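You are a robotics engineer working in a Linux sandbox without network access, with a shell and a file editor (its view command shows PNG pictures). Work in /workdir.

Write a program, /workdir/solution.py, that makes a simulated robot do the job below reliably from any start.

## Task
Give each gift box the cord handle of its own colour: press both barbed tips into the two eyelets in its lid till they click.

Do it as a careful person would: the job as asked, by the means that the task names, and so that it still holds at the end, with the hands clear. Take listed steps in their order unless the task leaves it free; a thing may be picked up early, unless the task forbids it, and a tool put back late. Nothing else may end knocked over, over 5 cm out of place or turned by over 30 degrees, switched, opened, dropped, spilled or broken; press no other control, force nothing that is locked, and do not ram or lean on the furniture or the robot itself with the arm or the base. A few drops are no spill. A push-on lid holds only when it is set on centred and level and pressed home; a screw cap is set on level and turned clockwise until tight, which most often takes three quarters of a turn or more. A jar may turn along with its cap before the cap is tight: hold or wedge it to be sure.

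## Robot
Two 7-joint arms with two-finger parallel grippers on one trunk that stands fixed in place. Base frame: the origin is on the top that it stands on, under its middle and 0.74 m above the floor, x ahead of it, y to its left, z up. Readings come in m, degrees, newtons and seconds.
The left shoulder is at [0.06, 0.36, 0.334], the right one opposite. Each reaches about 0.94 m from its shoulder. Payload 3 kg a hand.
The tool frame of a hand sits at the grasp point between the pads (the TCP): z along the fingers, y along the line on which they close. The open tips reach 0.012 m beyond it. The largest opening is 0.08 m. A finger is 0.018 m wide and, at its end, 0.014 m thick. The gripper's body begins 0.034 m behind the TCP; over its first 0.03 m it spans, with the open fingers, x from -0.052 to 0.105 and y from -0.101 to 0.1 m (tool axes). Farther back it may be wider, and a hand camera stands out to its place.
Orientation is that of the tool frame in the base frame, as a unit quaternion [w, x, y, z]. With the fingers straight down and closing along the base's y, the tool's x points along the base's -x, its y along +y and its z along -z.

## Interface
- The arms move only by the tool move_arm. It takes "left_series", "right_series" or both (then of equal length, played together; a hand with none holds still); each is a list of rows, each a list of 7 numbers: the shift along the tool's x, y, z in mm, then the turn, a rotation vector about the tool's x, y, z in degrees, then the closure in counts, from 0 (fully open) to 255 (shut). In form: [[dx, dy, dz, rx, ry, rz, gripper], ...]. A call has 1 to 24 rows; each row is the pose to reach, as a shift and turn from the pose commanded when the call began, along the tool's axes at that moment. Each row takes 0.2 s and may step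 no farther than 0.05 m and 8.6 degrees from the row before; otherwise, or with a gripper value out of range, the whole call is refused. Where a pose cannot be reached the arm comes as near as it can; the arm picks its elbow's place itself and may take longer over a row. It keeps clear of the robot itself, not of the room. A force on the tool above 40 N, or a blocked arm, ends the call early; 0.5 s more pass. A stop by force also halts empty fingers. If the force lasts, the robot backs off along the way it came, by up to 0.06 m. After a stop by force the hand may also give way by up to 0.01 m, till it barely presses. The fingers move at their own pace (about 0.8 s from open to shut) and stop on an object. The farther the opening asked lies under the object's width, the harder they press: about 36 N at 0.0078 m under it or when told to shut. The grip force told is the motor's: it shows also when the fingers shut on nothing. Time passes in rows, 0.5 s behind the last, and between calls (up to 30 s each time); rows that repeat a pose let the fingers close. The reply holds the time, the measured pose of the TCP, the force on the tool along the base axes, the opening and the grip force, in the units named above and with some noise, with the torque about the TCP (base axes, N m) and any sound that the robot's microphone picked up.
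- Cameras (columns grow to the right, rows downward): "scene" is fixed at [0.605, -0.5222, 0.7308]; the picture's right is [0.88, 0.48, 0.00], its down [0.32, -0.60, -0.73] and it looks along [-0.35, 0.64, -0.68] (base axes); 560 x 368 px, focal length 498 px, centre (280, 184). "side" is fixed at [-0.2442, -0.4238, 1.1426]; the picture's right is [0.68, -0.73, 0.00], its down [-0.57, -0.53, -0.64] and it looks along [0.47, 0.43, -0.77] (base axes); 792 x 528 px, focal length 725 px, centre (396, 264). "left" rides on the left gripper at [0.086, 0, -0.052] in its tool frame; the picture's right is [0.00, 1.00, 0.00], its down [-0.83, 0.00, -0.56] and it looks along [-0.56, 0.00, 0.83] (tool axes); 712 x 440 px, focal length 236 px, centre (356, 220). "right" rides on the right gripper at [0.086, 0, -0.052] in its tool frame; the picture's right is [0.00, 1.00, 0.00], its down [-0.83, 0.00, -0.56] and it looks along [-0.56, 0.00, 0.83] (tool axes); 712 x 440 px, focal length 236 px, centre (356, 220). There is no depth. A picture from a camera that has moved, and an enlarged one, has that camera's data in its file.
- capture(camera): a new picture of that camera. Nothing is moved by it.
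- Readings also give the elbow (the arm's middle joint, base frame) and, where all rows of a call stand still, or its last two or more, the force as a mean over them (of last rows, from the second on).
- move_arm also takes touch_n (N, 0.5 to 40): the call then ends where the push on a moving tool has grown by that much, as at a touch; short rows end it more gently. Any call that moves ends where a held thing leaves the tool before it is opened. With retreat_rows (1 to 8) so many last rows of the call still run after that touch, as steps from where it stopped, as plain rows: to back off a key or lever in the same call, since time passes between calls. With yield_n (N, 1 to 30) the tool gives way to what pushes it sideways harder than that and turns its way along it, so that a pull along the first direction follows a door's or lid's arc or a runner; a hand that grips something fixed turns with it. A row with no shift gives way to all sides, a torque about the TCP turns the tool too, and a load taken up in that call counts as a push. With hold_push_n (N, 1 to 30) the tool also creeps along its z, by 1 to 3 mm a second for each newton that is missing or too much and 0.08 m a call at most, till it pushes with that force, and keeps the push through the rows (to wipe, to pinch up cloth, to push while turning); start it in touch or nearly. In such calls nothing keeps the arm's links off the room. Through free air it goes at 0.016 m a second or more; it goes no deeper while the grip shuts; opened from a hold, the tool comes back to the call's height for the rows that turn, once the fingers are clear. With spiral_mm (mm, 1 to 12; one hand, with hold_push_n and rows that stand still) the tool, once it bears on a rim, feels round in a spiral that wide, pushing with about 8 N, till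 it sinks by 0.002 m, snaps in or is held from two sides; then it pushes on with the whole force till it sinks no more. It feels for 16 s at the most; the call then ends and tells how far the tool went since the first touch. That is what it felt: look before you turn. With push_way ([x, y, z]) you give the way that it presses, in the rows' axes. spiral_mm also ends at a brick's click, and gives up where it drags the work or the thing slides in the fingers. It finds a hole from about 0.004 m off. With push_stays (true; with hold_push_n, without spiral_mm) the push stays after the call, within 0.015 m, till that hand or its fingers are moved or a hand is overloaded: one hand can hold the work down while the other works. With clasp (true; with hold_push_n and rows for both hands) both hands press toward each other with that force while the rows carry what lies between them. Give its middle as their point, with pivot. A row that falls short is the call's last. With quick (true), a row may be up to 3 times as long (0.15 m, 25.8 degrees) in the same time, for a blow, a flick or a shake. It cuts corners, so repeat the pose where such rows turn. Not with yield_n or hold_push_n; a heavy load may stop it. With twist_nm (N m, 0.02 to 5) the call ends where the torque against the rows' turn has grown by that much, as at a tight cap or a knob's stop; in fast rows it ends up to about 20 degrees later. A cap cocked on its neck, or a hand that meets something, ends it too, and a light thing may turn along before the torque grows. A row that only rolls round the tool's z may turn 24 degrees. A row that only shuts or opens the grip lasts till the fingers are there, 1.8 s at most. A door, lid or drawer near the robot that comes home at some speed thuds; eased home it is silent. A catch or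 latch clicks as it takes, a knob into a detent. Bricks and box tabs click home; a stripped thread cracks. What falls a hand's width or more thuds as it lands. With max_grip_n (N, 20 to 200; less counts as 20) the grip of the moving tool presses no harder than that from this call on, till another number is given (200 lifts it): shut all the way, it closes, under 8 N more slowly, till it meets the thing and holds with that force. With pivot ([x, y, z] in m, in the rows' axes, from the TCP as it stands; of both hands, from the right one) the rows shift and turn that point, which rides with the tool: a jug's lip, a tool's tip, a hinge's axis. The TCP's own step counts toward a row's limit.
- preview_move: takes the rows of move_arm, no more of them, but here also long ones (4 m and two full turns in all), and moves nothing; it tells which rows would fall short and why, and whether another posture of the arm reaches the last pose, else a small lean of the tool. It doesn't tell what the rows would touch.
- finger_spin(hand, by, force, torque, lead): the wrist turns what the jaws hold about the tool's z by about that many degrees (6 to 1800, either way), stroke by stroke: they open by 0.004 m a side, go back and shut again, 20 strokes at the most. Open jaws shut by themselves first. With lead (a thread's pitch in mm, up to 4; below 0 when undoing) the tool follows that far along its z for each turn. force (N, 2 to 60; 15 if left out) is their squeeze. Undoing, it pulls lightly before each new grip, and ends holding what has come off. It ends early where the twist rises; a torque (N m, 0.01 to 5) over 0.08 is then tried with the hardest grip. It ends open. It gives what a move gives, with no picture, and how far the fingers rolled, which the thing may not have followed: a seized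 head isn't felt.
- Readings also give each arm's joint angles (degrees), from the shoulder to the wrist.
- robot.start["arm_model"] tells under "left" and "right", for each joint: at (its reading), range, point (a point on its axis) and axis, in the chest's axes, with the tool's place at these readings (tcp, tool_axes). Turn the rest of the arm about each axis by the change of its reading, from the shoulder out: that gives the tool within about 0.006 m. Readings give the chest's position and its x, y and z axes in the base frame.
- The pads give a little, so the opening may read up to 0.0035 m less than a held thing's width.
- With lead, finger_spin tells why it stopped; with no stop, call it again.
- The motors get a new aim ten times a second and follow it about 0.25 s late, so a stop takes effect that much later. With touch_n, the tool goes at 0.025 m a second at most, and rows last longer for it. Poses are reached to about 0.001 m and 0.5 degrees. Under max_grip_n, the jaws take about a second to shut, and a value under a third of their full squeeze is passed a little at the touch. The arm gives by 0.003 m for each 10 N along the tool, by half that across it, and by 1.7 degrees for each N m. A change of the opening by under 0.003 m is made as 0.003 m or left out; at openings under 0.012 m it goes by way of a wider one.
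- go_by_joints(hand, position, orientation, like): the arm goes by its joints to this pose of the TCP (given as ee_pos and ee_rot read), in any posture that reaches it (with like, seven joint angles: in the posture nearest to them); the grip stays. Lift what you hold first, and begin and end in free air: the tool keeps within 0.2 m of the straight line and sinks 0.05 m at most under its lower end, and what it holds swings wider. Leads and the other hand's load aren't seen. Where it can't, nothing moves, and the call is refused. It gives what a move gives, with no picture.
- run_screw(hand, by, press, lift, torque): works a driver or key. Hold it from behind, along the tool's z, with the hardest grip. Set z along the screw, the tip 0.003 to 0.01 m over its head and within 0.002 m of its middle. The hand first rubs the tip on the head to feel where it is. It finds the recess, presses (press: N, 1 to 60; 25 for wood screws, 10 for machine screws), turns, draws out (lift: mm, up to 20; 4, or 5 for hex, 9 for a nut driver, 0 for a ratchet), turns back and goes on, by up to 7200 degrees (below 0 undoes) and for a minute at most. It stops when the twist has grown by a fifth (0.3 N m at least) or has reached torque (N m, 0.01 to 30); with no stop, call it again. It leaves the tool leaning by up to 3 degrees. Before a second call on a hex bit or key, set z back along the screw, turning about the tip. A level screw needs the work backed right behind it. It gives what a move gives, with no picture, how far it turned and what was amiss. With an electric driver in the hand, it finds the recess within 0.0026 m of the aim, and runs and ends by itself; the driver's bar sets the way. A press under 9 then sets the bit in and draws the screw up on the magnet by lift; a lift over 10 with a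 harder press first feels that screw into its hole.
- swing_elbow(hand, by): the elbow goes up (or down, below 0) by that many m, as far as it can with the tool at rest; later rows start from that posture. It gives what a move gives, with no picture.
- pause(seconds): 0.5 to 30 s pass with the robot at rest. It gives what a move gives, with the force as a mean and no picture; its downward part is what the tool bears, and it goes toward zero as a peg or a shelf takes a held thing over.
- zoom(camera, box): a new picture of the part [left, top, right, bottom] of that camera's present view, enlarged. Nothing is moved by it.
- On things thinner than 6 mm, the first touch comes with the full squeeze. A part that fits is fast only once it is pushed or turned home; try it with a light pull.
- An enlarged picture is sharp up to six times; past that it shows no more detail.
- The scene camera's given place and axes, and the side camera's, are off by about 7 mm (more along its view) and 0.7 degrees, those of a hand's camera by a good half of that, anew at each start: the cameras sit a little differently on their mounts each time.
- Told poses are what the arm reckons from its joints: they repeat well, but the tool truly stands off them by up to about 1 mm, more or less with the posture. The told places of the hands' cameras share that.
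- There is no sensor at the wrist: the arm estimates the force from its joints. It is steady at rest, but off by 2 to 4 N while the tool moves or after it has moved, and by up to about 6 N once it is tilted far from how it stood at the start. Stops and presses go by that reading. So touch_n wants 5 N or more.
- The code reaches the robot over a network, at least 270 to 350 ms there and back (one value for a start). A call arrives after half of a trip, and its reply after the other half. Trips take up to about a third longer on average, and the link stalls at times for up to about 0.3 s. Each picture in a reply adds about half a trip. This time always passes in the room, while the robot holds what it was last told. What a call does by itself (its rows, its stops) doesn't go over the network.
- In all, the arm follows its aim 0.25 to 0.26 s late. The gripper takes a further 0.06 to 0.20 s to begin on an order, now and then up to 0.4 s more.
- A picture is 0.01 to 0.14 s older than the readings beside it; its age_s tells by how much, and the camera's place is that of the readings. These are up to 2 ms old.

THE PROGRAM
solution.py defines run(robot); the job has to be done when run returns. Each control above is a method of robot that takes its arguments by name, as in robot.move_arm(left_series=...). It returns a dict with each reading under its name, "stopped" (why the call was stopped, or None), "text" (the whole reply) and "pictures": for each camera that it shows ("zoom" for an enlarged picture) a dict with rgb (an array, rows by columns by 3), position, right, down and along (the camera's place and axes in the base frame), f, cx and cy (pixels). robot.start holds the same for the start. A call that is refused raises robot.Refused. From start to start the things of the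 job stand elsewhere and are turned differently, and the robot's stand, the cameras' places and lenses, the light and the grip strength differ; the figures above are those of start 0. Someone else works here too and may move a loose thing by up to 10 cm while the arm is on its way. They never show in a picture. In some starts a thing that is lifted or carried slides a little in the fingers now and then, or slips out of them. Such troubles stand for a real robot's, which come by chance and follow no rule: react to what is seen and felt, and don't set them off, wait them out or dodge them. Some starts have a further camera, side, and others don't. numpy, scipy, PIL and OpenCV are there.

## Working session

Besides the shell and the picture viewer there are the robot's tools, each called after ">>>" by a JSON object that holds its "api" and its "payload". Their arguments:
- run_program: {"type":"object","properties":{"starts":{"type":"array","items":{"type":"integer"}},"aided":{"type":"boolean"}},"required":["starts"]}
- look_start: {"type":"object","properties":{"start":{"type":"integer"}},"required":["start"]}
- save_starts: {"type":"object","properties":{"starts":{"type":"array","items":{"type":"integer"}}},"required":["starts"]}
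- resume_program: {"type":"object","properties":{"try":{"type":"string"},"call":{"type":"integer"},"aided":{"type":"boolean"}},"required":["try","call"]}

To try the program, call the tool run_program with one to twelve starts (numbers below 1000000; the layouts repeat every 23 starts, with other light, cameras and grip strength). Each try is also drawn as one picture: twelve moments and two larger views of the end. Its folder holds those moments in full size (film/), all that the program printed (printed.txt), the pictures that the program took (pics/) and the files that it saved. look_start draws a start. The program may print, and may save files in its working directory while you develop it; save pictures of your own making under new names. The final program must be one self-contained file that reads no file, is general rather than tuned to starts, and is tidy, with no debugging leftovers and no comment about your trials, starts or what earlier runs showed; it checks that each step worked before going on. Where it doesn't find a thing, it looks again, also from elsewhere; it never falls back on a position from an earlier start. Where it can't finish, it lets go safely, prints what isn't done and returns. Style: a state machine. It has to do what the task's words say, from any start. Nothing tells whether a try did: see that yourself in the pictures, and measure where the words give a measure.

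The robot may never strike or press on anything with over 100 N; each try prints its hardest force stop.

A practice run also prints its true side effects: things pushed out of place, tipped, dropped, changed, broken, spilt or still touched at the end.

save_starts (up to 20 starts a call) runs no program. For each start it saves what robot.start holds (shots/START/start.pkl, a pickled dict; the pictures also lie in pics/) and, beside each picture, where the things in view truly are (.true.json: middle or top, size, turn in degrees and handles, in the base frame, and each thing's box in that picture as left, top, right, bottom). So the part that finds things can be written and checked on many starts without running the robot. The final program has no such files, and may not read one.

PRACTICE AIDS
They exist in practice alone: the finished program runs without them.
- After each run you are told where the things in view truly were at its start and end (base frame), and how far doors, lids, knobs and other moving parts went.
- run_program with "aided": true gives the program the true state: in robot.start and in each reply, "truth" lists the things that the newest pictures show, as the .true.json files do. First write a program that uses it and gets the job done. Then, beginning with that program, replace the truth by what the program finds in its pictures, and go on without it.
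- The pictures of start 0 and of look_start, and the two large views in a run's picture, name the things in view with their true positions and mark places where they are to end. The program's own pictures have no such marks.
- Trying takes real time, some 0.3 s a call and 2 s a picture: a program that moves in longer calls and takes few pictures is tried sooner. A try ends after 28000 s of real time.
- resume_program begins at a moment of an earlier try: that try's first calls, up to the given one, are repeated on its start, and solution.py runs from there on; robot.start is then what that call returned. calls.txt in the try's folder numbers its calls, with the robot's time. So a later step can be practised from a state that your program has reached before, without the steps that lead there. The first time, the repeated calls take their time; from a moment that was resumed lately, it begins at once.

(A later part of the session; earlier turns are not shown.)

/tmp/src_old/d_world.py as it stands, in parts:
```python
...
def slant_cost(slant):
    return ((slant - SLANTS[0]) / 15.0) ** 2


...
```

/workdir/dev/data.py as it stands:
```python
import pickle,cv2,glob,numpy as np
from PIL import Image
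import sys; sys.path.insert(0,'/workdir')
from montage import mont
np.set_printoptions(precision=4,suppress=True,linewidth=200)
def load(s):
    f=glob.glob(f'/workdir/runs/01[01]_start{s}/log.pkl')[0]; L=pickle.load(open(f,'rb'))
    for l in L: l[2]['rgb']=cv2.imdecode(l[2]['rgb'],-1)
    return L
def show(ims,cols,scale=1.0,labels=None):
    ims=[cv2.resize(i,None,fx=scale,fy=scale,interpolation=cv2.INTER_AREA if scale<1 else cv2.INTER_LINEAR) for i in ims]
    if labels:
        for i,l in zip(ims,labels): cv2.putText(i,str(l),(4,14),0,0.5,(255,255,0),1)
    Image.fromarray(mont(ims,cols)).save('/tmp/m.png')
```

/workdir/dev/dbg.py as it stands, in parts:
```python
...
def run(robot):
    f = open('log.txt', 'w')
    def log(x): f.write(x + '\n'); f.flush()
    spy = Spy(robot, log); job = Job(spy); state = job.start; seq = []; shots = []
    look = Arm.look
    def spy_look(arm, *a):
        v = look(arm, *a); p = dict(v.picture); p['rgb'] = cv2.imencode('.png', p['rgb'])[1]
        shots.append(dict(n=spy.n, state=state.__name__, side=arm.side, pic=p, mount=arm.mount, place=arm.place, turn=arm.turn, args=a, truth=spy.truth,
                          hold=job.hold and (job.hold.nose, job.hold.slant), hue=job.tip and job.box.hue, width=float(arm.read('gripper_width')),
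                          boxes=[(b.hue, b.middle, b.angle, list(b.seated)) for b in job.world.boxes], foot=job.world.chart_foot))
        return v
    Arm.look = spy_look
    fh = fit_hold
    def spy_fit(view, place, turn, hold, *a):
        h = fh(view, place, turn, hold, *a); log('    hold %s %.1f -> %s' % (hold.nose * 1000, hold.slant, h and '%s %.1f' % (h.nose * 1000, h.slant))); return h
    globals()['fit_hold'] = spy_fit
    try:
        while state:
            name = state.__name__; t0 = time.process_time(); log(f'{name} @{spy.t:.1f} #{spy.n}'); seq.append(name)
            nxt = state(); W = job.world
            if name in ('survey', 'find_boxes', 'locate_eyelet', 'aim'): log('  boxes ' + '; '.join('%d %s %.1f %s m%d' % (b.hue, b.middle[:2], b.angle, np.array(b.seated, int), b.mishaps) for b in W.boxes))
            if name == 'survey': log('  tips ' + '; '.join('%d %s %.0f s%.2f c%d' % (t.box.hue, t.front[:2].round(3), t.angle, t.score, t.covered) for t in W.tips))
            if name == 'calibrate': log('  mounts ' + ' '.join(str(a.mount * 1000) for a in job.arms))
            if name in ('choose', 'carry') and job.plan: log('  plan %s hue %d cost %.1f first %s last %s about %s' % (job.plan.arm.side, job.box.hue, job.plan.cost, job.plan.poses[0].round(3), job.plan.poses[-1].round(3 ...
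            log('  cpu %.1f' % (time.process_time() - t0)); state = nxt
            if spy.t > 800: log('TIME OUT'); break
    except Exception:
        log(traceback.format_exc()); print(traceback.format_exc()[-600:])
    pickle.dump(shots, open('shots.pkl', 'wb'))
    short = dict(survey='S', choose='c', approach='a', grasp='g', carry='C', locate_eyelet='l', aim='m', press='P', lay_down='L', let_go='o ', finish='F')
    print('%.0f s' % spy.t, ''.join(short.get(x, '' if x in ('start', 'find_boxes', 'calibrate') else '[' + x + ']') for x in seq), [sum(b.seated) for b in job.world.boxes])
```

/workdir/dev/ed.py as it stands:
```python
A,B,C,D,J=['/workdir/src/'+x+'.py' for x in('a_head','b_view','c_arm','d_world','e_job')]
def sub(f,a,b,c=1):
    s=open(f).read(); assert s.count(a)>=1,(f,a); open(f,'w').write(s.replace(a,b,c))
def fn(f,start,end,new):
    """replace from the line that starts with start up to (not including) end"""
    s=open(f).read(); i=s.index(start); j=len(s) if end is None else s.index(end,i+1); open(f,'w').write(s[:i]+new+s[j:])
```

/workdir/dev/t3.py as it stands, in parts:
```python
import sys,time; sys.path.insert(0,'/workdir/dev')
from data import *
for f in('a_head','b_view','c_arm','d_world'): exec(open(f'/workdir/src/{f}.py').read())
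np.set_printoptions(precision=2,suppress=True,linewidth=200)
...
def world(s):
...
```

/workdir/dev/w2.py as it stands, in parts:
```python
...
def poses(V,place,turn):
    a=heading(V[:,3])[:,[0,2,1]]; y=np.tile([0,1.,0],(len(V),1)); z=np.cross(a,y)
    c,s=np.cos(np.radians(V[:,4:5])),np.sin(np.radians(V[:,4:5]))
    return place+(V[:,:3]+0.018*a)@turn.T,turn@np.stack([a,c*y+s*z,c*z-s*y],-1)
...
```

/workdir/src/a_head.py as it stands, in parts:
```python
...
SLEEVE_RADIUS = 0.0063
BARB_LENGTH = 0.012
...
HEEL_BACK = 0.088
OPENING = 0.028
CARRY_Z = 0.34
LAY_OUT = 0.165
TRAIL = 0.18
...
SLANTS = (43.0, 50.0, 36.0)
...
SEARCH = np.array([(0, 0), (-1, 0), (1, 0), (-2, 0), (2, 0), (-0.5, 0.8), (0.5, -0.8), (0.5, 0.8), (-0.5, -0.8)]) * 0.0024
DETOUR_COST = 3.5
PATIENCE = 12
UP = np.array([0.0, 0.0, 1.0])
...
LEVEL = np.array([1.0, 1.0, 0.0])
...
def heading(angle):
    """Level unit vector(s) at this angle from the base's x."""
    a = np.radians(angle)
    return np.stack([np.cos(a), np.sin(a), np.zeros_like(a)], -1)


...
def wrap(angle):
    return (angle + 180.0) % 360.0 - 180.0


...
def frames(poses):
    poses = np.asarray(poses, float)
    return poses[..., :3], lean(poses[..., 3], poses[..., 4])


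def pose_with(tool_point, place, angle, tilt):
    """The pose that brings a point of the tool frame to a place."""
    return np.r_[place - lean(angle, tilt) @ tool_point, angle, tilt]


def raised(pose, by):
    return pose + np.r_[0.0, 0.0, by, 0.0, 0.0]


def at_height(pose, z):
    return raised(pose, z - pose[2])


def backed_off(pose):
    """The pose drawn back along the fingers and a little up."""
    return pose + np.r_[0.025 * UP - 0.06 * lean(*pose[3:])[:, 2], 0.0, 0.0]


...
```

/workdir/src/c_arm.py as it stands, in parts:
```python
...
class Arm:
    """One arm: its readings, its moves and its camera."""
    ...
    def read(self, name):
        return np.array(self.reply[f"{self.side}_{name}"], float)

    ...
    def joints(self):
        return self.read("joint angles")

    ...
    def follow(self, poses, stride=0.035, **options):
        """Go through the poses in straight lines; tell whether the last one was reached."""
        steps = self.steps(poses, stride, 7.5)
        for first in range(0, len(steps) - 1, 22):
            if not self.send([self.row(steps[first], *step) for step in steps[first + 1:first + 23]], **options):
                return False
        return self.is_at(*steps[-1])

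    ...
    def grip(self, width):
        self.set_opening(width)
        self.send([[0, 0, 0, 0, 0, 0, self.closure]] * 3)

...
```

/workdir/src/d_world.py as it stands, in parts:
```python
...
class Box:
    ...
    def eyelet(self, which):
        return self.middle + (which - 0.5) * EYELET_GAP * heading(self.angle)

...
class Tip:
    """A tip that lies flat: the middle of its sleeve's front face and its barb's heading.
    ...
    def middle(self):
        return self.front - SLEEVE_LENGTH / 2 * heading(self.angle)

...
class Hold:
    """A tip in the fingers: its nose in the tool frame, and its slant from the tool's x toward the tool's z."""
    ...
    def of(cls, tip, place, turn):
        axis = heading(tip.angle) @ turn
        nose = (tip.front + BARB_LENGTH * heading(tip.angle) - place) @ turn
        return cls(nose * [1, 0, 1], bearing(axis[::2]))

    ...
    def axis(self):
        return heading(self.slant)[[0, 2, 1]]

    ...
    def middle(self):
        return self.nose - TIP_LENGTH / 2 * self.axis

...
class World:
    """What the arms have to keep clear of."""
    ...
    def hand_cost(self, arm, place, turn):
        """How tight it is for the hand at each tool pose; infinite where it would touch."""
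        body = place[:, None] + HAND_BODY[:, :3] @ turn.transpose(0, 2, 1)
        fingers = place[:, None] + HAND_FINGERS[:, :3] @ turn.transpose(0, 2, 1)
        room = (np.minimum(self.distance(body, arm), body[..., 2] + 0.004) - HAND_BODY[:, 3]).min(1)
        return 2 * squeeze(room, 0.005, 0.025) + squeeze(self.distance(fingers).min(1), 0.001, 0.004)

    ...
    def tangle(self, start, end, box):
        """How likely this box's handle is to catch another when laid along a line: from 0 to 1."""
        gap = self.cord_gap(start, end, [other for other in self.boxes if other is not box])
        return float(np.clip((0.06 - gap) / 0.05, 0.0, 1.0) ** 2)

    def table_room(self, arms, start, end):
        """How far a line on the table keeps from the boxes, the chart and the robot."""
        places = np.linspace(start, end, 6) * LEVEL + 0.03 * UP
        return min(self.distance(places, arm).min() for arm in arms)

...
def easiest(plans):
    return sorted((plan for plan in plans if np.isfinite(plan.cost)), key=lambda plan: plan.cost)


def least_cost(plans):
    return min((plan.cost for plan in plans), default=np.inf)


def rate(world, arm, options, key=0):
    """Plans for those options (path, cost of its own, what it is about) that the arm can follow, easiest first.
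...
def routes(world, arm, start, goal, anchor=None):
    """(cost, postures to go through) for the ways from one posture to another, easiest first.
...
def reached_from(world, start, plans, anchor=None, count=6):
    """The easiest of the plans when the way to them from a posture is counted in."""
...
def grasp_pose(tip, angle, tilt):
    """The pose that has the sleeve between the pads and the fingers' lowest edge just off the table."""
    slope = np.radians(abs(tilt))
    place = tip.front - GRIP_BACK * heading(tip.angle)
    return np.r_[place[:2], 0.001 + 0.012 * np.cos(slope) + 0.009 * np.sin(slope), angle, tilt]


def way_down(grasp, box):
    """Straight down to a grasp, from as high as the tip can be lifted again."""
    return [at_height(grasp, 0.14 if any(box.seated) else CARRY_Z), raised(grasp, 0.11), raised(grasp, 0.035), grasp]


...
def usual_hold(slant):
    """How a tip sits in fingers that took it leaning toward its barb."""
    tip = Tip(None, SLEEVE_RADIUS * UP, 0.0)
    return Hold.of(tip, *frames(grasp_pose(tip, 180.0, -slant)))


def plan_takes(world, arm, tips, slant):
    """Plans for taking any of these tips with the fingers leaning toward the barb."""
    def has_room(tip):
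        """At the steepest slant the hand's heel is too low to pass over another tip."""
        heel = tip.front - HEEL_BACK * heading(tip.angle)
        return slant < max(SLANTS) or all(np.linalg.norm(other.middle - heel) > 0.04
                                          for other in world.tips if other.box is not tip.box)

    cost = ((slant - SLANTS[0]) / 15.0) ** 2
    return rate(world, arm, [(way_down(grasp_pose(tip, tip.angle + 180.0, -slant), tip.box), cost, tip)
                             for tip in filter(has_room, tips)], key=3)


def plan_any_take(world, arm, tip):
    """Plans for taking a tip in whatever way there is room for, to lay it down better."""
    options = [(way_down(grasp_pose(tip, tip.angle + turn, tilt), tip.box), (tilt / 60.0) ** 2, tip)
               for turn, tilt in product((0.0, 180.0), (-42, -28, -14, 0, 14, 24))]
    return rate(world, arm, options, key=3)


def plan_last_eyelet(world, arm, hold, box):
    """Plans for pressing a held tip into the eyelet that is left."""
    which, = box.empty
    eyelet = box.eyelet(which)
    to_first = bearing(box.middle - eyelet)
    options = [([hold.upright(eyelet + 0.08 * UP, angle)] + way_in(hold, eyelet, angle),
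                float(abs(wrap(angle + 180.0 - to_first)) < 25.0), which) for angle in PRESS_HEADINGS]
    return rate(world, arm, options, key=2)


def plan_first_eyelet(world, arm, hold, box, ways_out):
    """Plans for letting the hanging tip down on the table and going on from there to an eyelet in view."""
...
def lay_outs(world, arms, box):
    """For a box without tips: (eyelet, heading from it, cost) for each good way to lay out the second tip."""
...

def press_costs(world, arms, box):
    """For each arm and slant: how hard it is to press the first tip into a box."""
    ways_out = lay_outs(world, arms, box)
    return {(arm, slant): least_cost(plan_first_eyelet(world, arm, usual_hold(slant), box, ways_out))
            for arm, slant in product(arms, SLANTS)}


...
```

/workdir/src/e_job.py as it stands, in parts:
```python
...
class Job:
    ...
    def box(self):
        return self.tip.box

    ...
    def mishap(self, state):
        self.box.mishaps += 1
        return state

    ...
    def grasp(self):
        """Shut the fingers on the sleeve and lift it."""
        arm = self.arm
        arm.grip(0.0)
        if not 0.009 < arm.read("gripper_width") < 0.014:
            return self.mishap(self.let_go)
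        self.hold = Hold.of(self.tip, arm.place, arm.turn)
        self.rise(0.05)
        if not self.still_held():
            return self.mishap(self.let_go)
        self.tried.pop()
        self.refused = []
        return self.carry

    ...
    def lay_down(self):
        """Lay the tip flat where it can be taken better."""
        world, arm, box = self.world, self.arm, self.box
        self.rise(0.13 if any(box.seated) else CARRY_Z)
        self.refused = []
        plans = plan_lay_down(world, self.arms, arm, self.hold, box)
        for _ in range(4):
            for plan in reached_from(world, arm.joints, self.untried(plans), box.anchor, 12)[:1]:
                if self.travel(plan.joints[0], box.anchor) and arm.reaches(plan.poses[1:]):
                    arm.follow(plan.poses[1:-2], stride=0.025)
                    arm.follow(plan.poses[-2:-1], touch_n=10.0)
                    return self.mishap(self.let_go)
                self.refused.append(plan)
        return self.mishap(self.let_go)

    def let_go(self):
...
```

```bash
cd /workdir && cat > /tmp/e.py <<'EOF'
import sys; sys.path.insert(0,'/workdir/dev')
from ed import *
G='/workdir/dev/dbg.py'
sub(G,"            nxt = state(); W = job.world\n","""            W = job.world
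            if name in ('choose', 'carry', 'lay_down'):
                ix = W.boxes.index
                worlds[spy.n, name] = dict(boxes=[(b.hue, b.middle, b.angle, list(b.seated), b.mishaps) for b in W.boxes], foot=W.chart_foot,
                    tips=[(ix(t.box), t.front, t.angle, t.score, t.covered) for t in W.tips], cords={ix(b): c for b, c in W.cords.items()},
                    hold=job.hold and (job.hold.nose, job.hold.slant), box=job.tip and ix(job.box), side=job.arm.side, joints=job.arm.joints)
            nxt = state()
""")
sub(G,"seq = []; shots = []","seq = []; shots = []; worlds = {}")
sub(G,"    pickle.dump(shots, open('shots.pkl', 'wb'))\n","    pickle.dump(shots, open('shots.pkl', 'wb'))\n    pickle.dump((worlds, {k: v for k, v in robot.start.items() if k != 'truth'}), open('worlds.pkl', 'wb'))\n")
EOF
python /tmp/e.py; cat > dev/rp.py <<'EOF'
import sys,time,pickle
for f in('a_head','b_view','c_arm','d_world'): exec(open(f'/workdir/src/{f}.py').read())
np.set_printoptions(precision=3,suppress=True,linewidth=200)
def make(w,start):
    W=World(); W.boxes=[Box(*b) for b in w['boxes']]; W.chart_foot=w['foot']
    W.tips=[Tip(W.boxes[t[0]],*t[1:]) for t in w['tips']]; W.cords={W.boxes[k]:c for k,c in w['cords'].items()}
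    class R: pass
    R.start=start
    return W,[Arm(R,x) for x in('right','left')]
def replay(run,n,name='choose'):
    ws,start=pickle.load(open(f'/workdir/runs/{run}/worlds.pkl','rb'))
    return (*make(ws[n,name],start),ws[n,name])
EOF
cat > /tmp/t.py <<'EOF'
import sys; sys.path.insert(0,'/workdir/dev')
from t3 import *
W,arms=world(0); b=W.boxes[0]; print(b); b.seated[1]=True
W.tips=[t for t in W.tips if t.box is not b]
for f,a in(((0.326,0.17),176),((0.302,0.351),-165)):
  tip=Tip(b,np.r_[f,0.0063],a)
  for arm in arms:
    for sl in (43,49,36):
        takes=plan_takes(W,arm,[tip],sl); pr=plan_last_eyelet(W,arm,usual_hold(sl),b)
        print(f,arm.side,sl,[round(t.cost,1) for t in takes],[(p.poses[0,3],round(p.cost,1)) for p in pr])
        for t in takes[:2]:
            print('    ',t.joints[0].round(),[(p.poses[0,3],round(p.cost,1)) for p in reached_from(W,t.joints[0],pr,b.anchor)])
EOF
python /tmp/t.py | sed 's/np.float64//g'
```

```text
Box(hue=(-81.5), middle=array([0.45, 0.24, 0.06]), angle=101.47190899432502, seated=[False, False], mishaps=0)
(0.326, 0.17) right 43 [] [((40.0), (0.2)), ((30.0), (0.3)), ((40.0), (0.5)), ((0.0), (0.7)), ((40.0), (0.7)), ((10.0), (0.7)), ((30.0), (0.8)), ((20.0), (0.9)), ((-10.0), (1.2)), ((-20.0), (2.9))]
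(0.326, 0.17) right 49 [] [((10.0), (0.1)), ((40.0), (0.1)), ((20.0), (0.2)), ((10.0), (0.2)), ((0.0), (0.2)), ((20.0), (0.2)), ((30.0), (0.2)), ((40.0), (0.2)), ((40.0), (0.3)), ((30.0), (0.5)), ((-10.0), (0.6)), ((20.0), (0.8)), ((0.0), (0.9)), ((-10.0), (1.3)), ((-20.0), (1.7)), ((-40.0), (1.9)), ((-30.0), (1.9)), ((-50.0), (2.7)), ((-60.0), (3.6)), ((-60.0), (4.0))]
(0.326, 0.17) right 36 [] [((40.0), (0.4)), ((40.0), (0.7)), ((30.0), (0.7))]
(0.326, 0.17) left 43 [] [((10.0), (0.2)), ((0.0), (0.5)), ((30.0), (0.8)), ((-10.0), (1.2)), ((-40.0), (1.8)), ((-30.0), (2.8))]
(0.326, 0.17) left 49 [] [((20.0), (0.3)), ((10.0), (0.3)), ((40.0), (0.5)), ((0.0), (0.6)), ((20.0), (0.7)), ((20.0), (1.0)), ((-40.0), (1.1)), ((-10.0), (1.1)), ((-30.0), (1.8)), ((-50.0), (1.8)), ((-10.0), (1.8)), ((-50.0), (1.9)), ((-20.0), (2.0)), ((-80.0), (2.6)), ((-80.0), (2.7)), ((-70.0), (2.7)), ((-60.0), (2.8)), ((-70.0), (2.9))]
(0.326, 0.17) left 36 [] [((10.0), (0.4)), ((0.0), (0.5)), ((0.0), (0.6)), ((20.0), (0.7)), ((-10.0), (1.5))]
(0.302, 0.351) right 43 [] [((40.0), (0.2)), ((30.0), (0.3)), ((40.0), (0.5)), ((0.0), (0.7)), ((40.0), (0.7)), ((10.0), (0.7)), ((30.0), (0.8)), ((20.0), (0.9)), ((-10.0), (1.2)), ((-20.0), (2.9))]
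(0.302, 0.351) right 49 [] [((10.0), (0.1)), ((40.0), (0.1)), ((20.0), (0.2)), ((10.0), (0.2)), ((0.0), (0.2)), ((20.0), (0.2)), ((30.0), (0.2)), ((40.0), (0.2)), ((40.0), (0.3)), ((30.0), (0.5)), ((-10.0), (0.6)), ((20.0), (0.8)), ((0.0), (0.9)), ((-10.0), (1.3)), ((-20.0), (1.7)), ((-40.0), (1.9)), ((-30.0), (1.9)), ((-50.0), (2.7)), ((-60.0), (3.6)), ((-60.0), (4.0))]
(0.302, 0.351) right 36 [] [((40.0), (0.4)), ((40.0), (0.7)), ((30.0), (0.7))]
(0.302, 0.351) left 43 [] [((10.0), (0.2)), ((0.0), (0.5)), ((30.0), (0.8)), ((-10.0), (1.2)), ((-40.0), (1.8)), ((-30.0), (2.8))]
(0.302, 0.351) left 49 [] [((20.0), (0.3)), ((10.0), (0.3)), ((40.0), (0.5)), ((0.0), (0.6)), ((20.0), (0.7)), ((20.0), (1.0)), ((-40.0), (1.1)), ((-10.0), (1.1)), ((-30.0), (1.8)), ((-50.0), (1.8)), ((-10.0), (1.8)), ((-50.0), (1.9)), ((-20.0), (2.0)), ((-80.0), (2.6)), ((-80.0), (2.7)), ((-70.0), (2.7)), ((-60.0), (2.8)), ((-70.0), (2.9))]
(0.302, 0.351) left 36 [] [((10.0), (0.4)), ((0.0), (0.5)), ((0.0), (0.6)), ((20.0), (0.7)), ((-10.0), (1.5))]
```

```bash
cd /workdir && cp -r src /tmp/src_015 && cat > /tmp/e.py <<'EOF'
import sys; sys.path.insert(0,'/workdir/dev')
from ed import *
fn(D,"def plan_any_take(","def plan_last_eyelet",'''def plan_any_take(world, arm, tip):
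    """Plans for taking a tip in whatever way there is room for; with the camera over its barb it can be regripped."""
    options = [(way_down(grasp_pose(tip, tip.angle + turn, tilt), tip.box), (tilt / 60.0) ** 2 + DETOUR_COST * (not turn), tip)
               for turn, tilt in product((0.0, 180.0), (-42, -28, -14, 0, 14, 24))]
    return rate(world, arm, options, key=3)


''')
fn(D,"def press_costs(",None,'''def plan_presses(world, arms, box):
    """For each arm and slant: the plans for pressing the box's next tip in."""
    if any(box.seated):
        return {(arm, slant): plan_last_eyelet(world, arm, usual_hold(slant), box) for arm, slant in product(arms, SLANTS)}
    ways_out = lay_outs(world, arms, box)
    return {(arm, slant): plan_first_eyelet(world, arm, usual_hold(slant), box, ways_out)
            for arm, slant in product(arms, SLANTS)}


def onward_cost(world, joints, presses, box):
    """How hard it is to get from a posture to the best of these presses; only a tethered tip may have no way there."""
    return least_cost(reached_from(world, joints, presses, box.anchor) if any(box.seated) else presses)


def plan_handle(world, arms, box, tips):
    """Plans for taking one of these tips, with what follows counted in: pressing it in, or else a regrip first."""
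    plans, presses = [], plan_presses(world, arms, box)
    for arm in arms:
        for slant in SLANTS:
            plans += [replace(take, cost=take.cost + onward_cost(world, take.joints[0], presses[arm, slant], box))
                      for take in plan_takes(world, arm, tips, slant)[:3]]
        rest = min(20.0, *(least_cost(presses[arm, slant]) for slant in SLANTS)) + any(box.seated)
        plans += [replace(take, cost=take.cost + DETOUR_COST + rest) for tip in tips for take in plan_any_take(world, arm, tip)]
    return easiest(plans)


def free_spots(world, arms, box):
    """(cost, tip, where its cord comes from) for places where a box's tip can be laid."""
    def lying(place, angle):
        return Tip(box, place * LEVEL + SLEEVE_RADIUS * UP, angle)

    if any(box.seated):
        spots = [((turn / 90.0) ** 2, lying(box.anchor + (LAY_OUT - abs(turn) / 4000) * heading(out), out + turn),
                  box.anchor + 0.08 * heading(out))
                 for out, turn in product(range(70, 291, 10), (0, 15, -15, 30, -30, 60, -60, 100, -100, 140, -140))]
    else:
        tips = [lying(np.array([x, y, 0.0]), angle) for x, y, angle in
                product((0.16, 0.22, 0.28, 0.34), np.arange(-0.4, 0.41, 0.08), range(0, 360, 30))]
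        spots = [(0.3 * bool(bend), tip, tip.front - TRAIL * heading(tip.angle + bend))
                 for tip, bend in product(tips, (0, -50, 50))]
    return [(cost + 6.0 * world.tangle(source, tip.front, box), tip, source) for cost, tip, source in spots
            if world.table_room(arms, source, tip.front) > 0.025]


def plan_lay_down(world, arms, arm, hold, box):
    """Plans for laying the held tip flat with its cord drawn out behind it.

    Those that are about a tip end with a new grip on it, the others with the hand drawn back.
    """
    backward = hold.axis[0] < 0
    tilt = np.clip(-wrap(hold.slant - 180.0 * backward), -50.0, 24.0)
    spots, presses, plans = free_spots(world, arms, box), plan_presses(world, arms, box), []
    for slant in [slant for slant in SLANTS if presses[arm, slant] and not backward] + [None]:
        takes = [grasp_pose(tip, tip.angle + 180.0, -(slant or SLANTS[0])) for _, tip, _ in spots]
        tight = np.minimum(world.hand_cost(arm, *frames(takes)), np.inf if slant else 3.0)
        options = []
        for (cost, tip, source), take, more in zip(spots, takes, tight):
            end = pose_with(hold.nose, tip.front + BARB_LENGTH * heading(tip.angle), tip.angle + 180.0 * (not backward), tilt)
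            end[2] = max(end[2], grasp_pose(tip, 0.0, tilt)[2]) + 0.001
            back = np.r_[(source - end[:3])[:2], 0.0, 0.0, 0.0]
            stops = ((0.0, 0.12),) if any(box.seated) else ((1.0, 0.32), (1.0, 0.245), (0.45, 0.115))
            last = take if slant else backed_off(end)
            path = [at_height(end + share * back, z) for share, z in stops] + [raised(end, 0.025), end, last, at_height(last, 0.14)]
            options.append((path, cost + more, tip if slant else None))
        options = sorted(options, key=lambda option: option[1])[:120]
        for plan in rate(world, arm, options, key=len(stops) + 2)[:8]:
            plan.cost += slant_cost(slant) + onward_cost(world, plan.joints[-1], presses[arm, slant], box) if slant else 20.0
            plans.append(plan)
    return easiest(plans)
''')
sub(D,'''    cost = ((slant - SLANTS[0]) / 15.0) ** 2
    return rate(world, arm, [(way_down(grasp_pose(tip, tip.angle + 180.0, -slant), tip.box), cost, tip)''','''    return rate(world, arm, [(way_down(grasp_pose(tip, tip.angle + 180.0, -slant), tip.box), slant_cost(slant), tip)''')
sub(D,"def plan_takes(",'''def slant_cost(slant):
    return ((slant - SLANTS[0]) / 15.0) ** 2


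def plan_takes(''')
sub(J,'''                    arm.follow(plan.poses[1:-2], stride=0.025)
                    arm.follow(plan.poses[-2:-1], touch_n=10.0)
                    return self.mishap(self.let_go)
                self.refused.append(plan)
        return self.mishap(self.let_go)
''','''                    arm.follow(plan.poses[1:-3], stride=0.025)
                    arm.follow(plan.poses[-3:-2], touch_n=10.0)
                    self.plan = plan
                    return self.mishap(self.regrip if plan.about and box.mishaps < PATIENCE else self.let_go)
                self.refused.append(plan)
        return self.mishap(self.let_go)

    def regrip(self):
        """With the tip lying between them, open the fingers a little and lean them toward its barb."""
        arm, take = self.arm, self.plan.poses[-2]
        self.tip = self.plan.about
        arm.grip(CAGE)
        arm.follow([raised(take, 0.002), take], touch_n=12.0)
        return self.grasp if np.linalg.norm(arm.place - take[:3]) < 0.005 else self.let_go
''')
sub(J,"        self.tried.pop()\n","        self.tried = [plan for plan in self.tried if plan is not self.plan]\n")
sub(A,"OPENING = 0.028\n","OPENING = 0.028\nCAGE = 0.018\n")
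sub(A,"DETOUR_COST = 3.5","DETOUR_COST = 3.0")
sub('/workdir/dev/dbg.py',"lay_down='L',","lay_down='L', regrip='R',")
sub('/workdir/dev/dbg.py',"if name in ('choose', 'carry') and job.plan","if name in ('choose', 'carry', 'lay_down') and job.plan")
EOF
python /tmp/e.py && cat > dev/t3b.py <<'EOF'
import sys; sys.path.insert(0,'/workdir/dev')
from t3 import *
def show(W,arms,b,tips):
    t0=time.time(); pl=plan_handle(W,arms,b,tips); o='   '
    for a in arms:
        for p in [p for p in pl if p.arm is a][:1]:
            fwd=abs(wrap(p.poses[3,3]-p.about.angle))>90
            o+=' | %s %s tilt %.0f c%.1f'%(p.arm.side[0],'DIRECT' if fwd and -p.poses[3,4] in SLANTS else 'regrip' if fwd else 'BACK',p.poses[3,4],p.cost)
    o+=' (%.1fs)'%(time.time()-t0)
    if pl and not -pl[0].poses[3,4] in SLANTS:
        t0=time.time(); p=pl[0]; q=reached_from(W,p.joints[0],plan_lay_down(W,arms,p.arm,Hold.of(p.about,*frames(p.poses[3])),b),b.anchor,12)
        o+=' lay '+str([(bool(x.about),x.poses[-2,[0,1,3,4]].round(2).tolist(),round(float(x.cost),1)) for x in q[:1]])+' (%.1fs)'%(time.time()-t0)
    return o if pl else o+' NONE'
for s in map(int,sys.argv[1:]):
    W,arms=world(s)
    for b in W.boxes:
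        print(s,'box',b.hue,b.middle[:2],round(b.angle),show(W,arms,b,[t for t in W.tips if t.box is b]))
        keep=W.tips,W.cords; W.tips=[]; W.cords={}
        lo=lay_outs(W,arms,b)
        if not lo: print('      NO LAYOUT')
        for w,out,c in lo[:1]:
            b.seated[w]=True
            tip=Tip(b,(b.eyelet(w)+0.152*heading(out+8))*LEVEL+SLEEVE_RADIUS*UP,out+20)
            print('      second',w,out,'%.1f'%c,show(W,arms,b,[tip]))
            b.seated[w]=False
        W.tips,W.cords=keep
EOF
export OMP_NUM_THREADS=1 OPENBLAS_NUM_THREADS=1; (timeout 560 python dev/t3b.py 0 1 2 3 4 5 > /tmp/o1.txt 2>&1 &  timeout 560 python dev/t3b.py 6 7 8 9 10 11 > /tmp/o2.txt 2>&1; wait); cat /tmp/o1.txt /tmp/o2.txt | cut -c1-220
```

```text
0 box -81.5 [0.45 0.24] 101     | r DIRECT tilt -36 c2.2 | l DIRECT tilt -43 c3.6 (4.0s)
      second 1 120 1.3     | r DIRECT tilt -36 c2.4 | l DIRECT tilt -43 c3.7 (2.2s)
0 box -23.5 [0.44 0.04] 96     | r regrip tilt 0 c6.2 | l DIRECT tilt -50 c6.6 (4.1s) lay [(True, [0.26, 0.15, 210.0, -36.0], 3.6)] (9.3s)
      second 1 180 1.7     | r regrip tilt 0 c4.1 | l regrip tilt -14 c4.3 (0.5s) lay [(True, [0.29, 0.05, 370.0, -36.0], 2.7)] (7.2s)
0 box 132.5 [ 0.45 -0.13] 63     | r regrip tilt 14 c5.4 | l regrip tilt 24 c6.0 (5.3s) lay [(True, [0.26, 0.15, 210.0, -36.0], 3.0)] (9.5s)
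      second 0 240 1.5     | r DIRECT tilt -43 c3.9 | l DIRECT tilt -36 c2.6 (1.3s)
1 box -79.5 [0.42 0.1 ] 118     | r DIRECT tilt -43 c2.8 | l DIRECT tilt -36 c2.5 (6.7s)
      second 1 135 1.9     | r regrip tilt 0 c4.1 | l regrip tilt 14 c4.8 (0.9s) lay [(True, [0.28, 0.2, 440.0, -50.0], 6.2)] (5.6s)
1 box -22.5 [ 0.41 -0.06] 101     | r regrip tilt 24 c7.4 | l regrip tilt 0 c5.9 (4.6s) lay [(True, [0.24, -0.17, 330.0, -36.0], 3.6)] (8.5s)
      second 0 195 1.8     | r regrip tilt -14 c4.7 | l regrip tilt 0 c4.1 (0.6s) lay [(True, [0.28, -0.12, 370.0, -36.0], 2.9)] (6.5s)
1 box 130.5 [ 0.45 -0.28] 76     | r regrip tilt 0 c23.0 | l DIRECT tilt -36 c2.2 (3.5s)
      second 0 225 1.2     | r regrip tilt -14 c5.1 | l DIRECT tilt -36 c3.3 (1.5s)
2 box -82.5 [0.47 0.21] 85     | r DIRECT tilt -43 c3.3 | l DIRECT tilt -43 c3.9 (4.4s)
      second 1 180 2.3     | r regrip tilt 0 c4.1 | l regrip tilt 14 c4.7 (0.5s) lay [(True, [0.36, 0.34, 335.0, -43.0], 3.3)] (5.9s)
2 box -25.5 [0.43 0.05] 72     | r DIRECT tilt -43 c4.6 | l DIRECT tilt -43 c4.0 (4.6s)
      second 0 165 1.5     | r regrip tilt 0 c4.4 | l regrip tilt -14 c4.1 (0.6s) lay [(True, [0.28, 0.06, 340.0, -36.0], 2.2)] (7.3s)
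2 box 134.5 [ 0.44 -0.13] 74     | r DIRECT tilt -36 c2.4 | l regrip tilt 14 c5.5 (5.2s)
      second 0 240 1.4     | r DIRECT tilt -43 c3.9 | l DIRECT tilt -36 c2.7 (1.6s)
3 box -81.5 [0.44 0.23] 70     | r DIRECT tilt -43 c4.7 | l DIRECT tilt -43 c6.7 (3.9s)
      second 0 165 1.6     | r regrip tilt 0 c4.2 | l regrip tilt 14 c4.6 (0.5s) lay [(True, [0.29, 0.17, 355.0, -43.0], 3.4)] (4.6s)
3 box -24.5 [0.42 0.04] 60     | r DIRECT tilt -43 c4.2 | l DIRECT tilt -43 c2.6 (4.7s)
      second 0 210 2.3     | r regrip tilt -14 c5.0 | l DIRECT tilt -36 c3.8 (0.9s)
3 box 132.5 [ 0.43 -0.2 ] 86     | r DIRECT tilt -36 c2.6 | l regrip tilt 24 c5.9 (4.0s)
      second 0 240 1.5     | r DIRECT tilt -36 c4.9 | l DIRECT tilt -36 c3.4 (1.5s)
4 box -85.5 [0.42 0.09] 85     | r DIRECT tilt -43 c3.8 | l DIRECT tilt -43 c5.0 (3.9s)
      second 0 180 1.6     | r regrip tilt 0 c4.4 | l regrip tilt -14 c4.2 (0.5s) lay [(True, [0.27, 0.06, 360.0, -36.0], 2.4)] (5.8s)
4 box -27.5 [ 0.43 -0.08] 88     | r BACK tilt -28 c16.1 | l regrip tilt -14 c8.3 (3.2s) lay [(True, [0.32, -0.23, 510.0, -50.0], 8.6)] (6.7s)
      second 0 180 2.6     | r regrip tilt -14 c4.5 | l regrip tilt 0 c4.1 (0.4s) lay [(True, [0.29, -0.08, 240.0, -50.0], 6.5)] (3.9s)
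4 box 135.5 [ 0.43 -0.23] 104     | r regrip tilt 0 c7.3 | l DIRECT tilt -36 c5.2 (3.1s)
      second 0 195 1.7     | r regrip tilt -14 c5.3 | l regrip tilt -14 c4.1 (0.5s) lay [(True, [0.3, -0.29, 370.0, -36.0], 2.8)] (4.9s)
5 box -82.5 [0.32 0.12] 93     | r regrip tilt -14 c7.3 | l DIRECT tilt -36 c4.7 (3.8s)
      second 1 120 1.7     | r DIRECT tilt -36 c3.6 | l regrip tilt 0 c5.4 (1.2s)
5 box -24.5 [ 0.35 -0.05] 74     | r BACK tilt -42 c15.0 | l BACK tilt -42 c13.8 (3.2s) lay [(False, [0.29, 0.3, 300.0, -42.0], 21.9)] (4.2s)
      second 0 165 2.3     | r regrip tilt -14 c5.0 | l regrip tilt 0 c4.2 (0.4s) lay [(True, [0.2, -0.06, 365.0, -36.0], 4.7)] (3.9s)
5 box 133.5 [ 0.34 -0.21] 96     | r regrip tilt -28 c23.2 (2.7s) lay [(False, [0.3, 0.36, 300.0, -28.0], 22.1)] (4.0s)
      second 0 180 2.7     (0.4s) NONE
6 box -77.5 [0.45 0.1 ] 112     | r DIRECT tilt -43 c2.1 | l DIRECT tilt -43 c2.9 (5.5s)
      second 1 120 1.6     | r DIRECT tilt -43 c4.1 | l DIRECT tilt -43 c3.9 (1.3s)
6 box -19.5 [ 0.44 -0.09] 109     | r regrip tilt 24 c9.9 | l DIRECT tilt -36 c7.1 (4.8s)
      second 1 195 2.0     | r regrip tilt -14 c4.5 | l regrip tilt 0 c4.4 (0.5s) lay [(True, [0.29, -0.01, 355.0, -43.0], 3.7)] (4.6s)
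6 box 129.5 [ 0.41 -0.28] 87     | r DIRECT tilt -50 c5.6 | l DIRECT tilt -50 c5.4 (3.1s)
      second 0 180 1.5     | r regrip tilt 14 c5.3 | l regrip tilt -28 c5.3 (0.6s) lay [(True, [0.33, -0.44, 420.0, -36.0], 3.5)] (6.4s)
7 box -83.5 [0.42 0.17] 81     | r DIRECT tilt -36 c3.5 | l DIRECT tilt -36 c2.8 (4.9s)
      second 1 165 1.6     | r regrip tilt 0 c4.0 | l regrip tilt 14 c4.5 (0.6s) lay [(True, [0.28, 0.23, 350.0, -36.0], 2.2)] (6.9s)
7 box -23.5 [0.46 0.01] 86     | r regrip tilt 0 c10.4 | l regrip tilt -14 c7.8 (3.7s) lay [(True, [0.32, -0.15, 510.0, -43.0], 6.6)] (7.7s)
      second 0 165 2.5     | r regrip tilt 0 c4.3 | l regrip tilt 0 c4.1 (0.4s) lay [(True, [0.31, -0.04, 220.0, -43.0], 6.5)] (4.4s)
7 box 132.5 [ 0.43 -0.17] 69     | r regrip tilt 0 c5.3 | l regrip tilt 24 c6.1 (5.9s) lay [(True, [0.26, 0.15, 210.0, -36.0], 2.8)] (9.3s)
      second 0 225 1.5     | r regrip tilt -28 c5.1 | l regrip tilt -14 c4.3 (0.9s) lay [(True, [0.31, -0.3, 385.0, -43.0], 2.6)] (6.3s)
8 box -79.5 [0.35 0.25] 84     | r regrip tilt -14 c10.9 | l regrip tilt -14 c23.1 (2.2s) lay [] (3.8s)
      second 0 180 3.0     | r regrip tilt -28 c7.2 | l regrip tilt 14 c6.6 (0.4s) lay [] (1.0s)
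8 box -22.5 [0.34 0.09] 90     | r regrip tilt 24 c12.1 | l regrip tilt 24 c12.9 (3.2s) lay [(False, [0.29, -0.24, 180.0, 24.0], 21.9)] (4.7s)
      second 1 180 2.9     | r regrip tilt 0 c4.3 | l regrip tilt -14 c5.6 (0.5s) lay [(True, [0.2, 0.12, 360.0, -36.0], 2.7)] (3.8s)
8 box 130.5 [ 0.33 -0.05] 93     | r DIRECT tilt -43 c6.3 | l BACK tilt 0 c11.4 (4.0s)
      second 1 180 1.9     | r regrip tilt -14 c4.6 | l regrip tilt 0 c4.2 (0.6s) lay [(True, [0.18, -0.04, 370.0, -43.0], 5.4)] (3.6s)
9 box -85.5 [0.45 0.17] 64     | r DIRECT tilt -43 c3.1 | l DIRECT tilt -43 c5.3 (4.2s)
      second 1 150 1.7     | r regrip tilt 0 c4.1 | l regrip tilt -14 c4.7 (0.6s) lay [(True, [0.34, 0.27, 330.0, -36.0], 3.3)] (6.0s)
9 box -27.5 [ 0.45 -0.  ] 87     | r regrip tilt 24 c8.5 | l regrip tilt 0 c8.0 (3.7s) lay [(True, [0.26, -0.01, 210.0, -50.0], 8.1)] (5.8s)
      second 0 180 2.0     | r regrip tilt -14 c4.3 | l regrip tilt 0 c4.1 (0.4s) lay [(True, [0.31, -0.08, 395.0, -43.0], 5.0)] (4.3s)
9 box 135.5 [ 0.42 -0.23] 110     | r DIRECT tilt -36 c6.3 | l regrip tilt 14 c6.9 (3.6s)
      second 1 195 1.5     | r regrip tilt 14 c4.5 | l regrip tilt -14 c4.4 (0.5s) lay [(True, [0.28, -0.14, 355.0, -43.0], 4.1)] (4.3s)
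10 box -76.5 [0.45 0.18] 62     | r DIRECT tilt -43 c2.8 | l DIRECT tilt -50 c5.9 (3.9s)
      second 1 150 1.7     | r regrip tilt 0 c4.0 | l regrip tilt 14 c4.7 (0.6s) lay [(True, [0.34, 0.29, 330.0, -36.0], 2.8)] (6.2s)
10 box -20.5 [ 0.43 -0.04] 67     | r regrip tilt 24 c8.8 | l DIRECT tilt -36 c5.0 (4.4s)
      second 0 165 1.5     | r regrip tilt -14 c4.6 | l regrip tilt 0 c4.0 (0.5s) lay [(True, [0.29, -0.15, 375.0, -36.0], 2.0)] (6.6s)
10 box 130.5 [ 0.47 -0.19] 86     | r DIRECT tilt -36 c3.1 | l DIRECT tilt -43 c2.3 (3.9s)
      second 0 180 1.7     | r regrip tilt -14 c4.8 | l regrip tilt 0 c4.2 (0.4s) lay [(True, [0.38, -0.34, 395.0, -43.0], 3.1)] (4.2s)
11 box -73.5 [0.45 0.22] 63     | r DIRECT tilt -43 c3.1 | l DIRECT tilt -43 c4.5 (3.9s)
      second 1 150 1.7     | r regrip tilt 0 c4.0 | l regrip tilt 14 c4.4 (0.6s) lay [(True, [0.34, 0.33, 330.0, -36.0], 3.0)] (5.1s)
11 box -18.5 [0.46 0.03] 86     | r DIRECT tilt -50 c8.2 | l DIRECT tilt -50 c6.7 (3.7s)
      second 0 180 2.5     | r regrip tilt 0 c4.2 | l regrip tilt 0 c4.2 (0.5s) lay [(True, [0.31, -0.01, 360.0, -36.0], 3.9)] (5.7s)
11 box 126.5 [ 0.45 -0.12] 100     | r DIRECT tilt -36 c3.1 | l regrip tilt 24 c5.5 (4.2s)
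      second 0 195 1.8     | r regrip tilt -14 c4.7 | l regrip tilt 0 c4.1 (0.5s) lay [(True, [0.39, -0.29, 405.0, -36.0], 3.0)] (5.9s)
```

```bash
cd /workdir && cat > /tmp/t.py <<'EOF'
import sys; sys.path.insert(0,'/workdir/dev')
from t3 import *
W,arms=world(8); b=W.boxes[0]; print(b, W.chart_foot)
pl=plan_handle(W,arms,b,[t for t in W.tips if t.box is b]); p=pl[0]; print(p.poses,p.joints.round())
sp=free_spots(W,arms,b); print(len(sp))
pr=plan_presses(W,arms,b)
for k,v in pr.items(): print(k[0].side,k[1],[(x.about,x.poses[0,3],round(x.cost,1)) for x in v[:6]])
q=plan_lay_down(W,arms,p.arm,Hold.of(p.about,*frames(p.poses[3])),b)
for x in q[:12]:
    r=routes(W,p.arm,p.joints[0],x.joints[0]); print(bool(x.about),x.poses[0],x.poses[-2],x.joints[0].round(),round(x.cost,1),len(r))
for which in (0,1):
  b.seated=[False,False]; b.seated[which]=True
  pr=plan_presses(W,arms,b)
  for k,v in pr.items(): print(which,k[0].side,k[1],[(x.poses[0,3],round(x.cost,1)) for x in v[:6]])
  tips=[Tip(b,(b.eyelet(which)+0.16*heading(o))*LEVEL+SLEEVE_RADIUS*UP,o) for o in range(60,301,15)]
  for t in tips: print('   ',t.angle,t.front[:2],[(a.side[0],round(least_cost(plan_any_take(W,a,t)),1),[round(least_cost(plan_takes(W,a,[t],s)),1) for s in SLANTS]) for a in arms])
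EOF
python /tmp/t.py | sed 's/np.float64//g' | cut -c1-200
```

```text
Box(hue=(-79.5), middle=array([0.35, 0.25, 0.06]), angle=84.3450258126078, seated=[False, False], mishaps=0) 0.3949735727999612
[[  0.18   0.04   0.34 192.19 -14.  ]
 [  0.18   0.04   0.12 192.19 -14.  ]
 [  0.18   0.04   0.05 192.19 -14.  ]
 [  0.18   0.04   0.01 192.19 -14.  ]] [[  52.  -29.   23.  147.   -1.   54. -118.]
 [  50.    2.   21.  155.  -39.   20.  -84.]
 [  56.   17.   11.  149.  -67.   16.  -60.]
 [  59.   24.    8.  144.  -78.   15.  -50.]]
457
right 43.0 []
right 50.0 [(1, (70.0), (7.8)), (1, (70.0), (7.8)), (1, (70.0), (7.9))]
right 36.0 []
left 43.0 []
left 50.0 []
left 36.0 []
0 right 43.0 [((50.0), (2.1)), ((40.0), (2.2)), ((50.0), (2.4)), ((50.0), (2.5))]
0 right 50.0 [((40.0), (1.0)), ((50.0), (1.1)), ((50.0), (1.1)), ((30.0), (1.7)), ((50.0), (2.0)), ((30.0), (2.0))]
0 right 36.0 []
0 left 43.0 [((20.0), (2.1))]
0 left 50.0 [((20.0), (1.8)), ((70.0), (3.6))]
0 left 36.0 []
    60 [0.43 0.35] [('r', inf, [inf, inf, inf]), ('l', inf, [inf, inf, inf])]
    75 [0.39 0.37] [('r', inf, [inf, inf, inf]), ('l', inf, [inf, inf, inf])]
    90 [0.35 0.37] [('r', inf, [inf, inf, inf]), ('l', inf, [inf, inf, inf])]
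    105 [0.31 0.37] [('r', (1.8), [inf, inf, inf]), ('l', (2.3), [inf, inf, inf])]
    120 [0.27 0.35] [('r', inf, [inf, inf, inf]), ('l', inf, [inf, inf, inf])]
    135 [0.24 0.33] [('r', inf, [inf, inf, inf]), ('l', (1.0), [inf, inf, inf])]
    150 [0.21 0.29] [('r', inf, [inf, inf, inf]), ('l', inf, [inf, inf, inf])]
    165 [0.19 0.26] [('r', (2.3), [inf, inf, inf]), ('l', (0.8), [inf, inf, (2.3)])]
    180 [0.19 0.21] [('r', (0.4), [inf, inf, (1.2)]), ('l', (1.0), [inf, inf, (2.0)])]
    195 [0.19 0.17] [('r', (0.2), [inf, inf, (1.8)]), ('l', (0.8), [inf, inf, (2.5)])]
    210 [0.21 0.13] [('r', (0.1), [inf, inf, inf]), ('l', (4.6), [inf, inf, inf])]
    225 [0.24 0.1 ] [('r', inf, [inf, inf, inf]), ('l', inf, [inf, inf, inf])]
    240 [0.27 0.08] [('r', inf, [inf, inf, inf]), ('l', inf, [inf, inf, inf])]
    255 [0.31 0.06] [('r', inf, [inf, inf, inf]), ('l', inf, [inf, inf, inf])]
    270 [0.35 0.05] [('r', inf, [inf, inf, inf]), ('l', inf, [inf, inf, inf])]
    285 [0.39 0.06] [('r', inf, [inf, inf, inf]), ('l', inf, [inf, inf, inf])]
    300 [0.43 0.08] [('r', inf, [inf, inf, inf]), ('l', inf, [inf, inf, inf])]
1 right 43.0 [((40.0), (0.5)), ((50.0), (1.4)), ((50.0), (1.7))]
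1 right 50.0 [((40.0), (0.3)), ((40.0), (0.3)), ((20.0), (0.6)), ((10.0), (0.7)), ((40.0), (0.7)), ((50.0), (0.8))]
1 right 36.0 [((40.0), (0.5)), ((50.0), (2.0))]
1 left 43.0 [((10.0), (1.0)), ((20.0), (1.1))]
1 left 50.0 [((20.0), (0.8)), ((10.0), (0.9)), ((10.0), (1.1))]
1 left 36.0 [((10.0), (1.2)), ((40.0), (2.2)), ((50.0), (2.3)), ((50.0), (2.4)), ((50.0), (2.5))]
    60 [0.44 0.42] [('r', inf, [inf, inf, inf]), ('l', inf, [inf, inf, inf])]
    75 [0.4  0.44] [('r', inf, [inf, inf, inf]), ('l', inf, [inf, inf, inf])]
    90 [0.36 0.45] [('r', inf, [inf, inf, inf]), ('l', inf, [inf, inf, inf])]
    105 [0.31 0.44] [('r', inf, [inf, inf, inf]), ('l', inf, [inf, inf, inf])]
    120 [0.28 0.42] [('r', (1.5), [(2.0), inf, (1.6)]), ('l', (3.2), [(2.8), inf, inf])]
    135 [0.24 0.4 ] [('r', (1.8), [inf, inf, (1.7)]), ('l', (1.2), [inf, inf, inf])]
    150 [0.22 0.37] [('r', inf, [inf, inf, inf]), ('l', (3.3), [inf, inf, inf])]
    165 [0.2  0.33] [('r', inf, [inf, inf, inf]), ('l', (3.1), [inf, inf, inf])]
    180 [0.2  0.29] [('r', inf, [inf, inf, inf]), ('l', (3.0), [inf, inf, inf])]
    195 [0.2  0.24] [('r', (1.5), [inf, inf, inf]), ('l', (0.9), [inf, inf, inf])]
    210 [0.22 0.21] [('r', inf, [inf, inf, inf]), ('l', (1.2), [inf, inf, inf])]
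    225 [0.24 0.17] [('r', inf, [inf, inf, inf]), ('l', inf, [inf, inf, inf])]
    240 [0.28 0.15] [('r', inf, [inf, inf, inf]), ('l', inf, [inf, inf, inf])]
    255 [0.31 0.13] [('r', inf, [inf, inf, inf]), ('l', inf, [inf, inf, inf])]
    270 [0.36 0.13] [('r', inf, [inf, inf, inf]), ('l', inf, [inf, inf, inf])]
    285 [0.4  0.13] [('r', inf, [inf, inf, inf]), ('l', inf, [inf, inf, inf])]
    300 [0.44 0.15] [('r', inf, [inf, inf, inf]), ('l', inf, [inf, inf, inf])]
```

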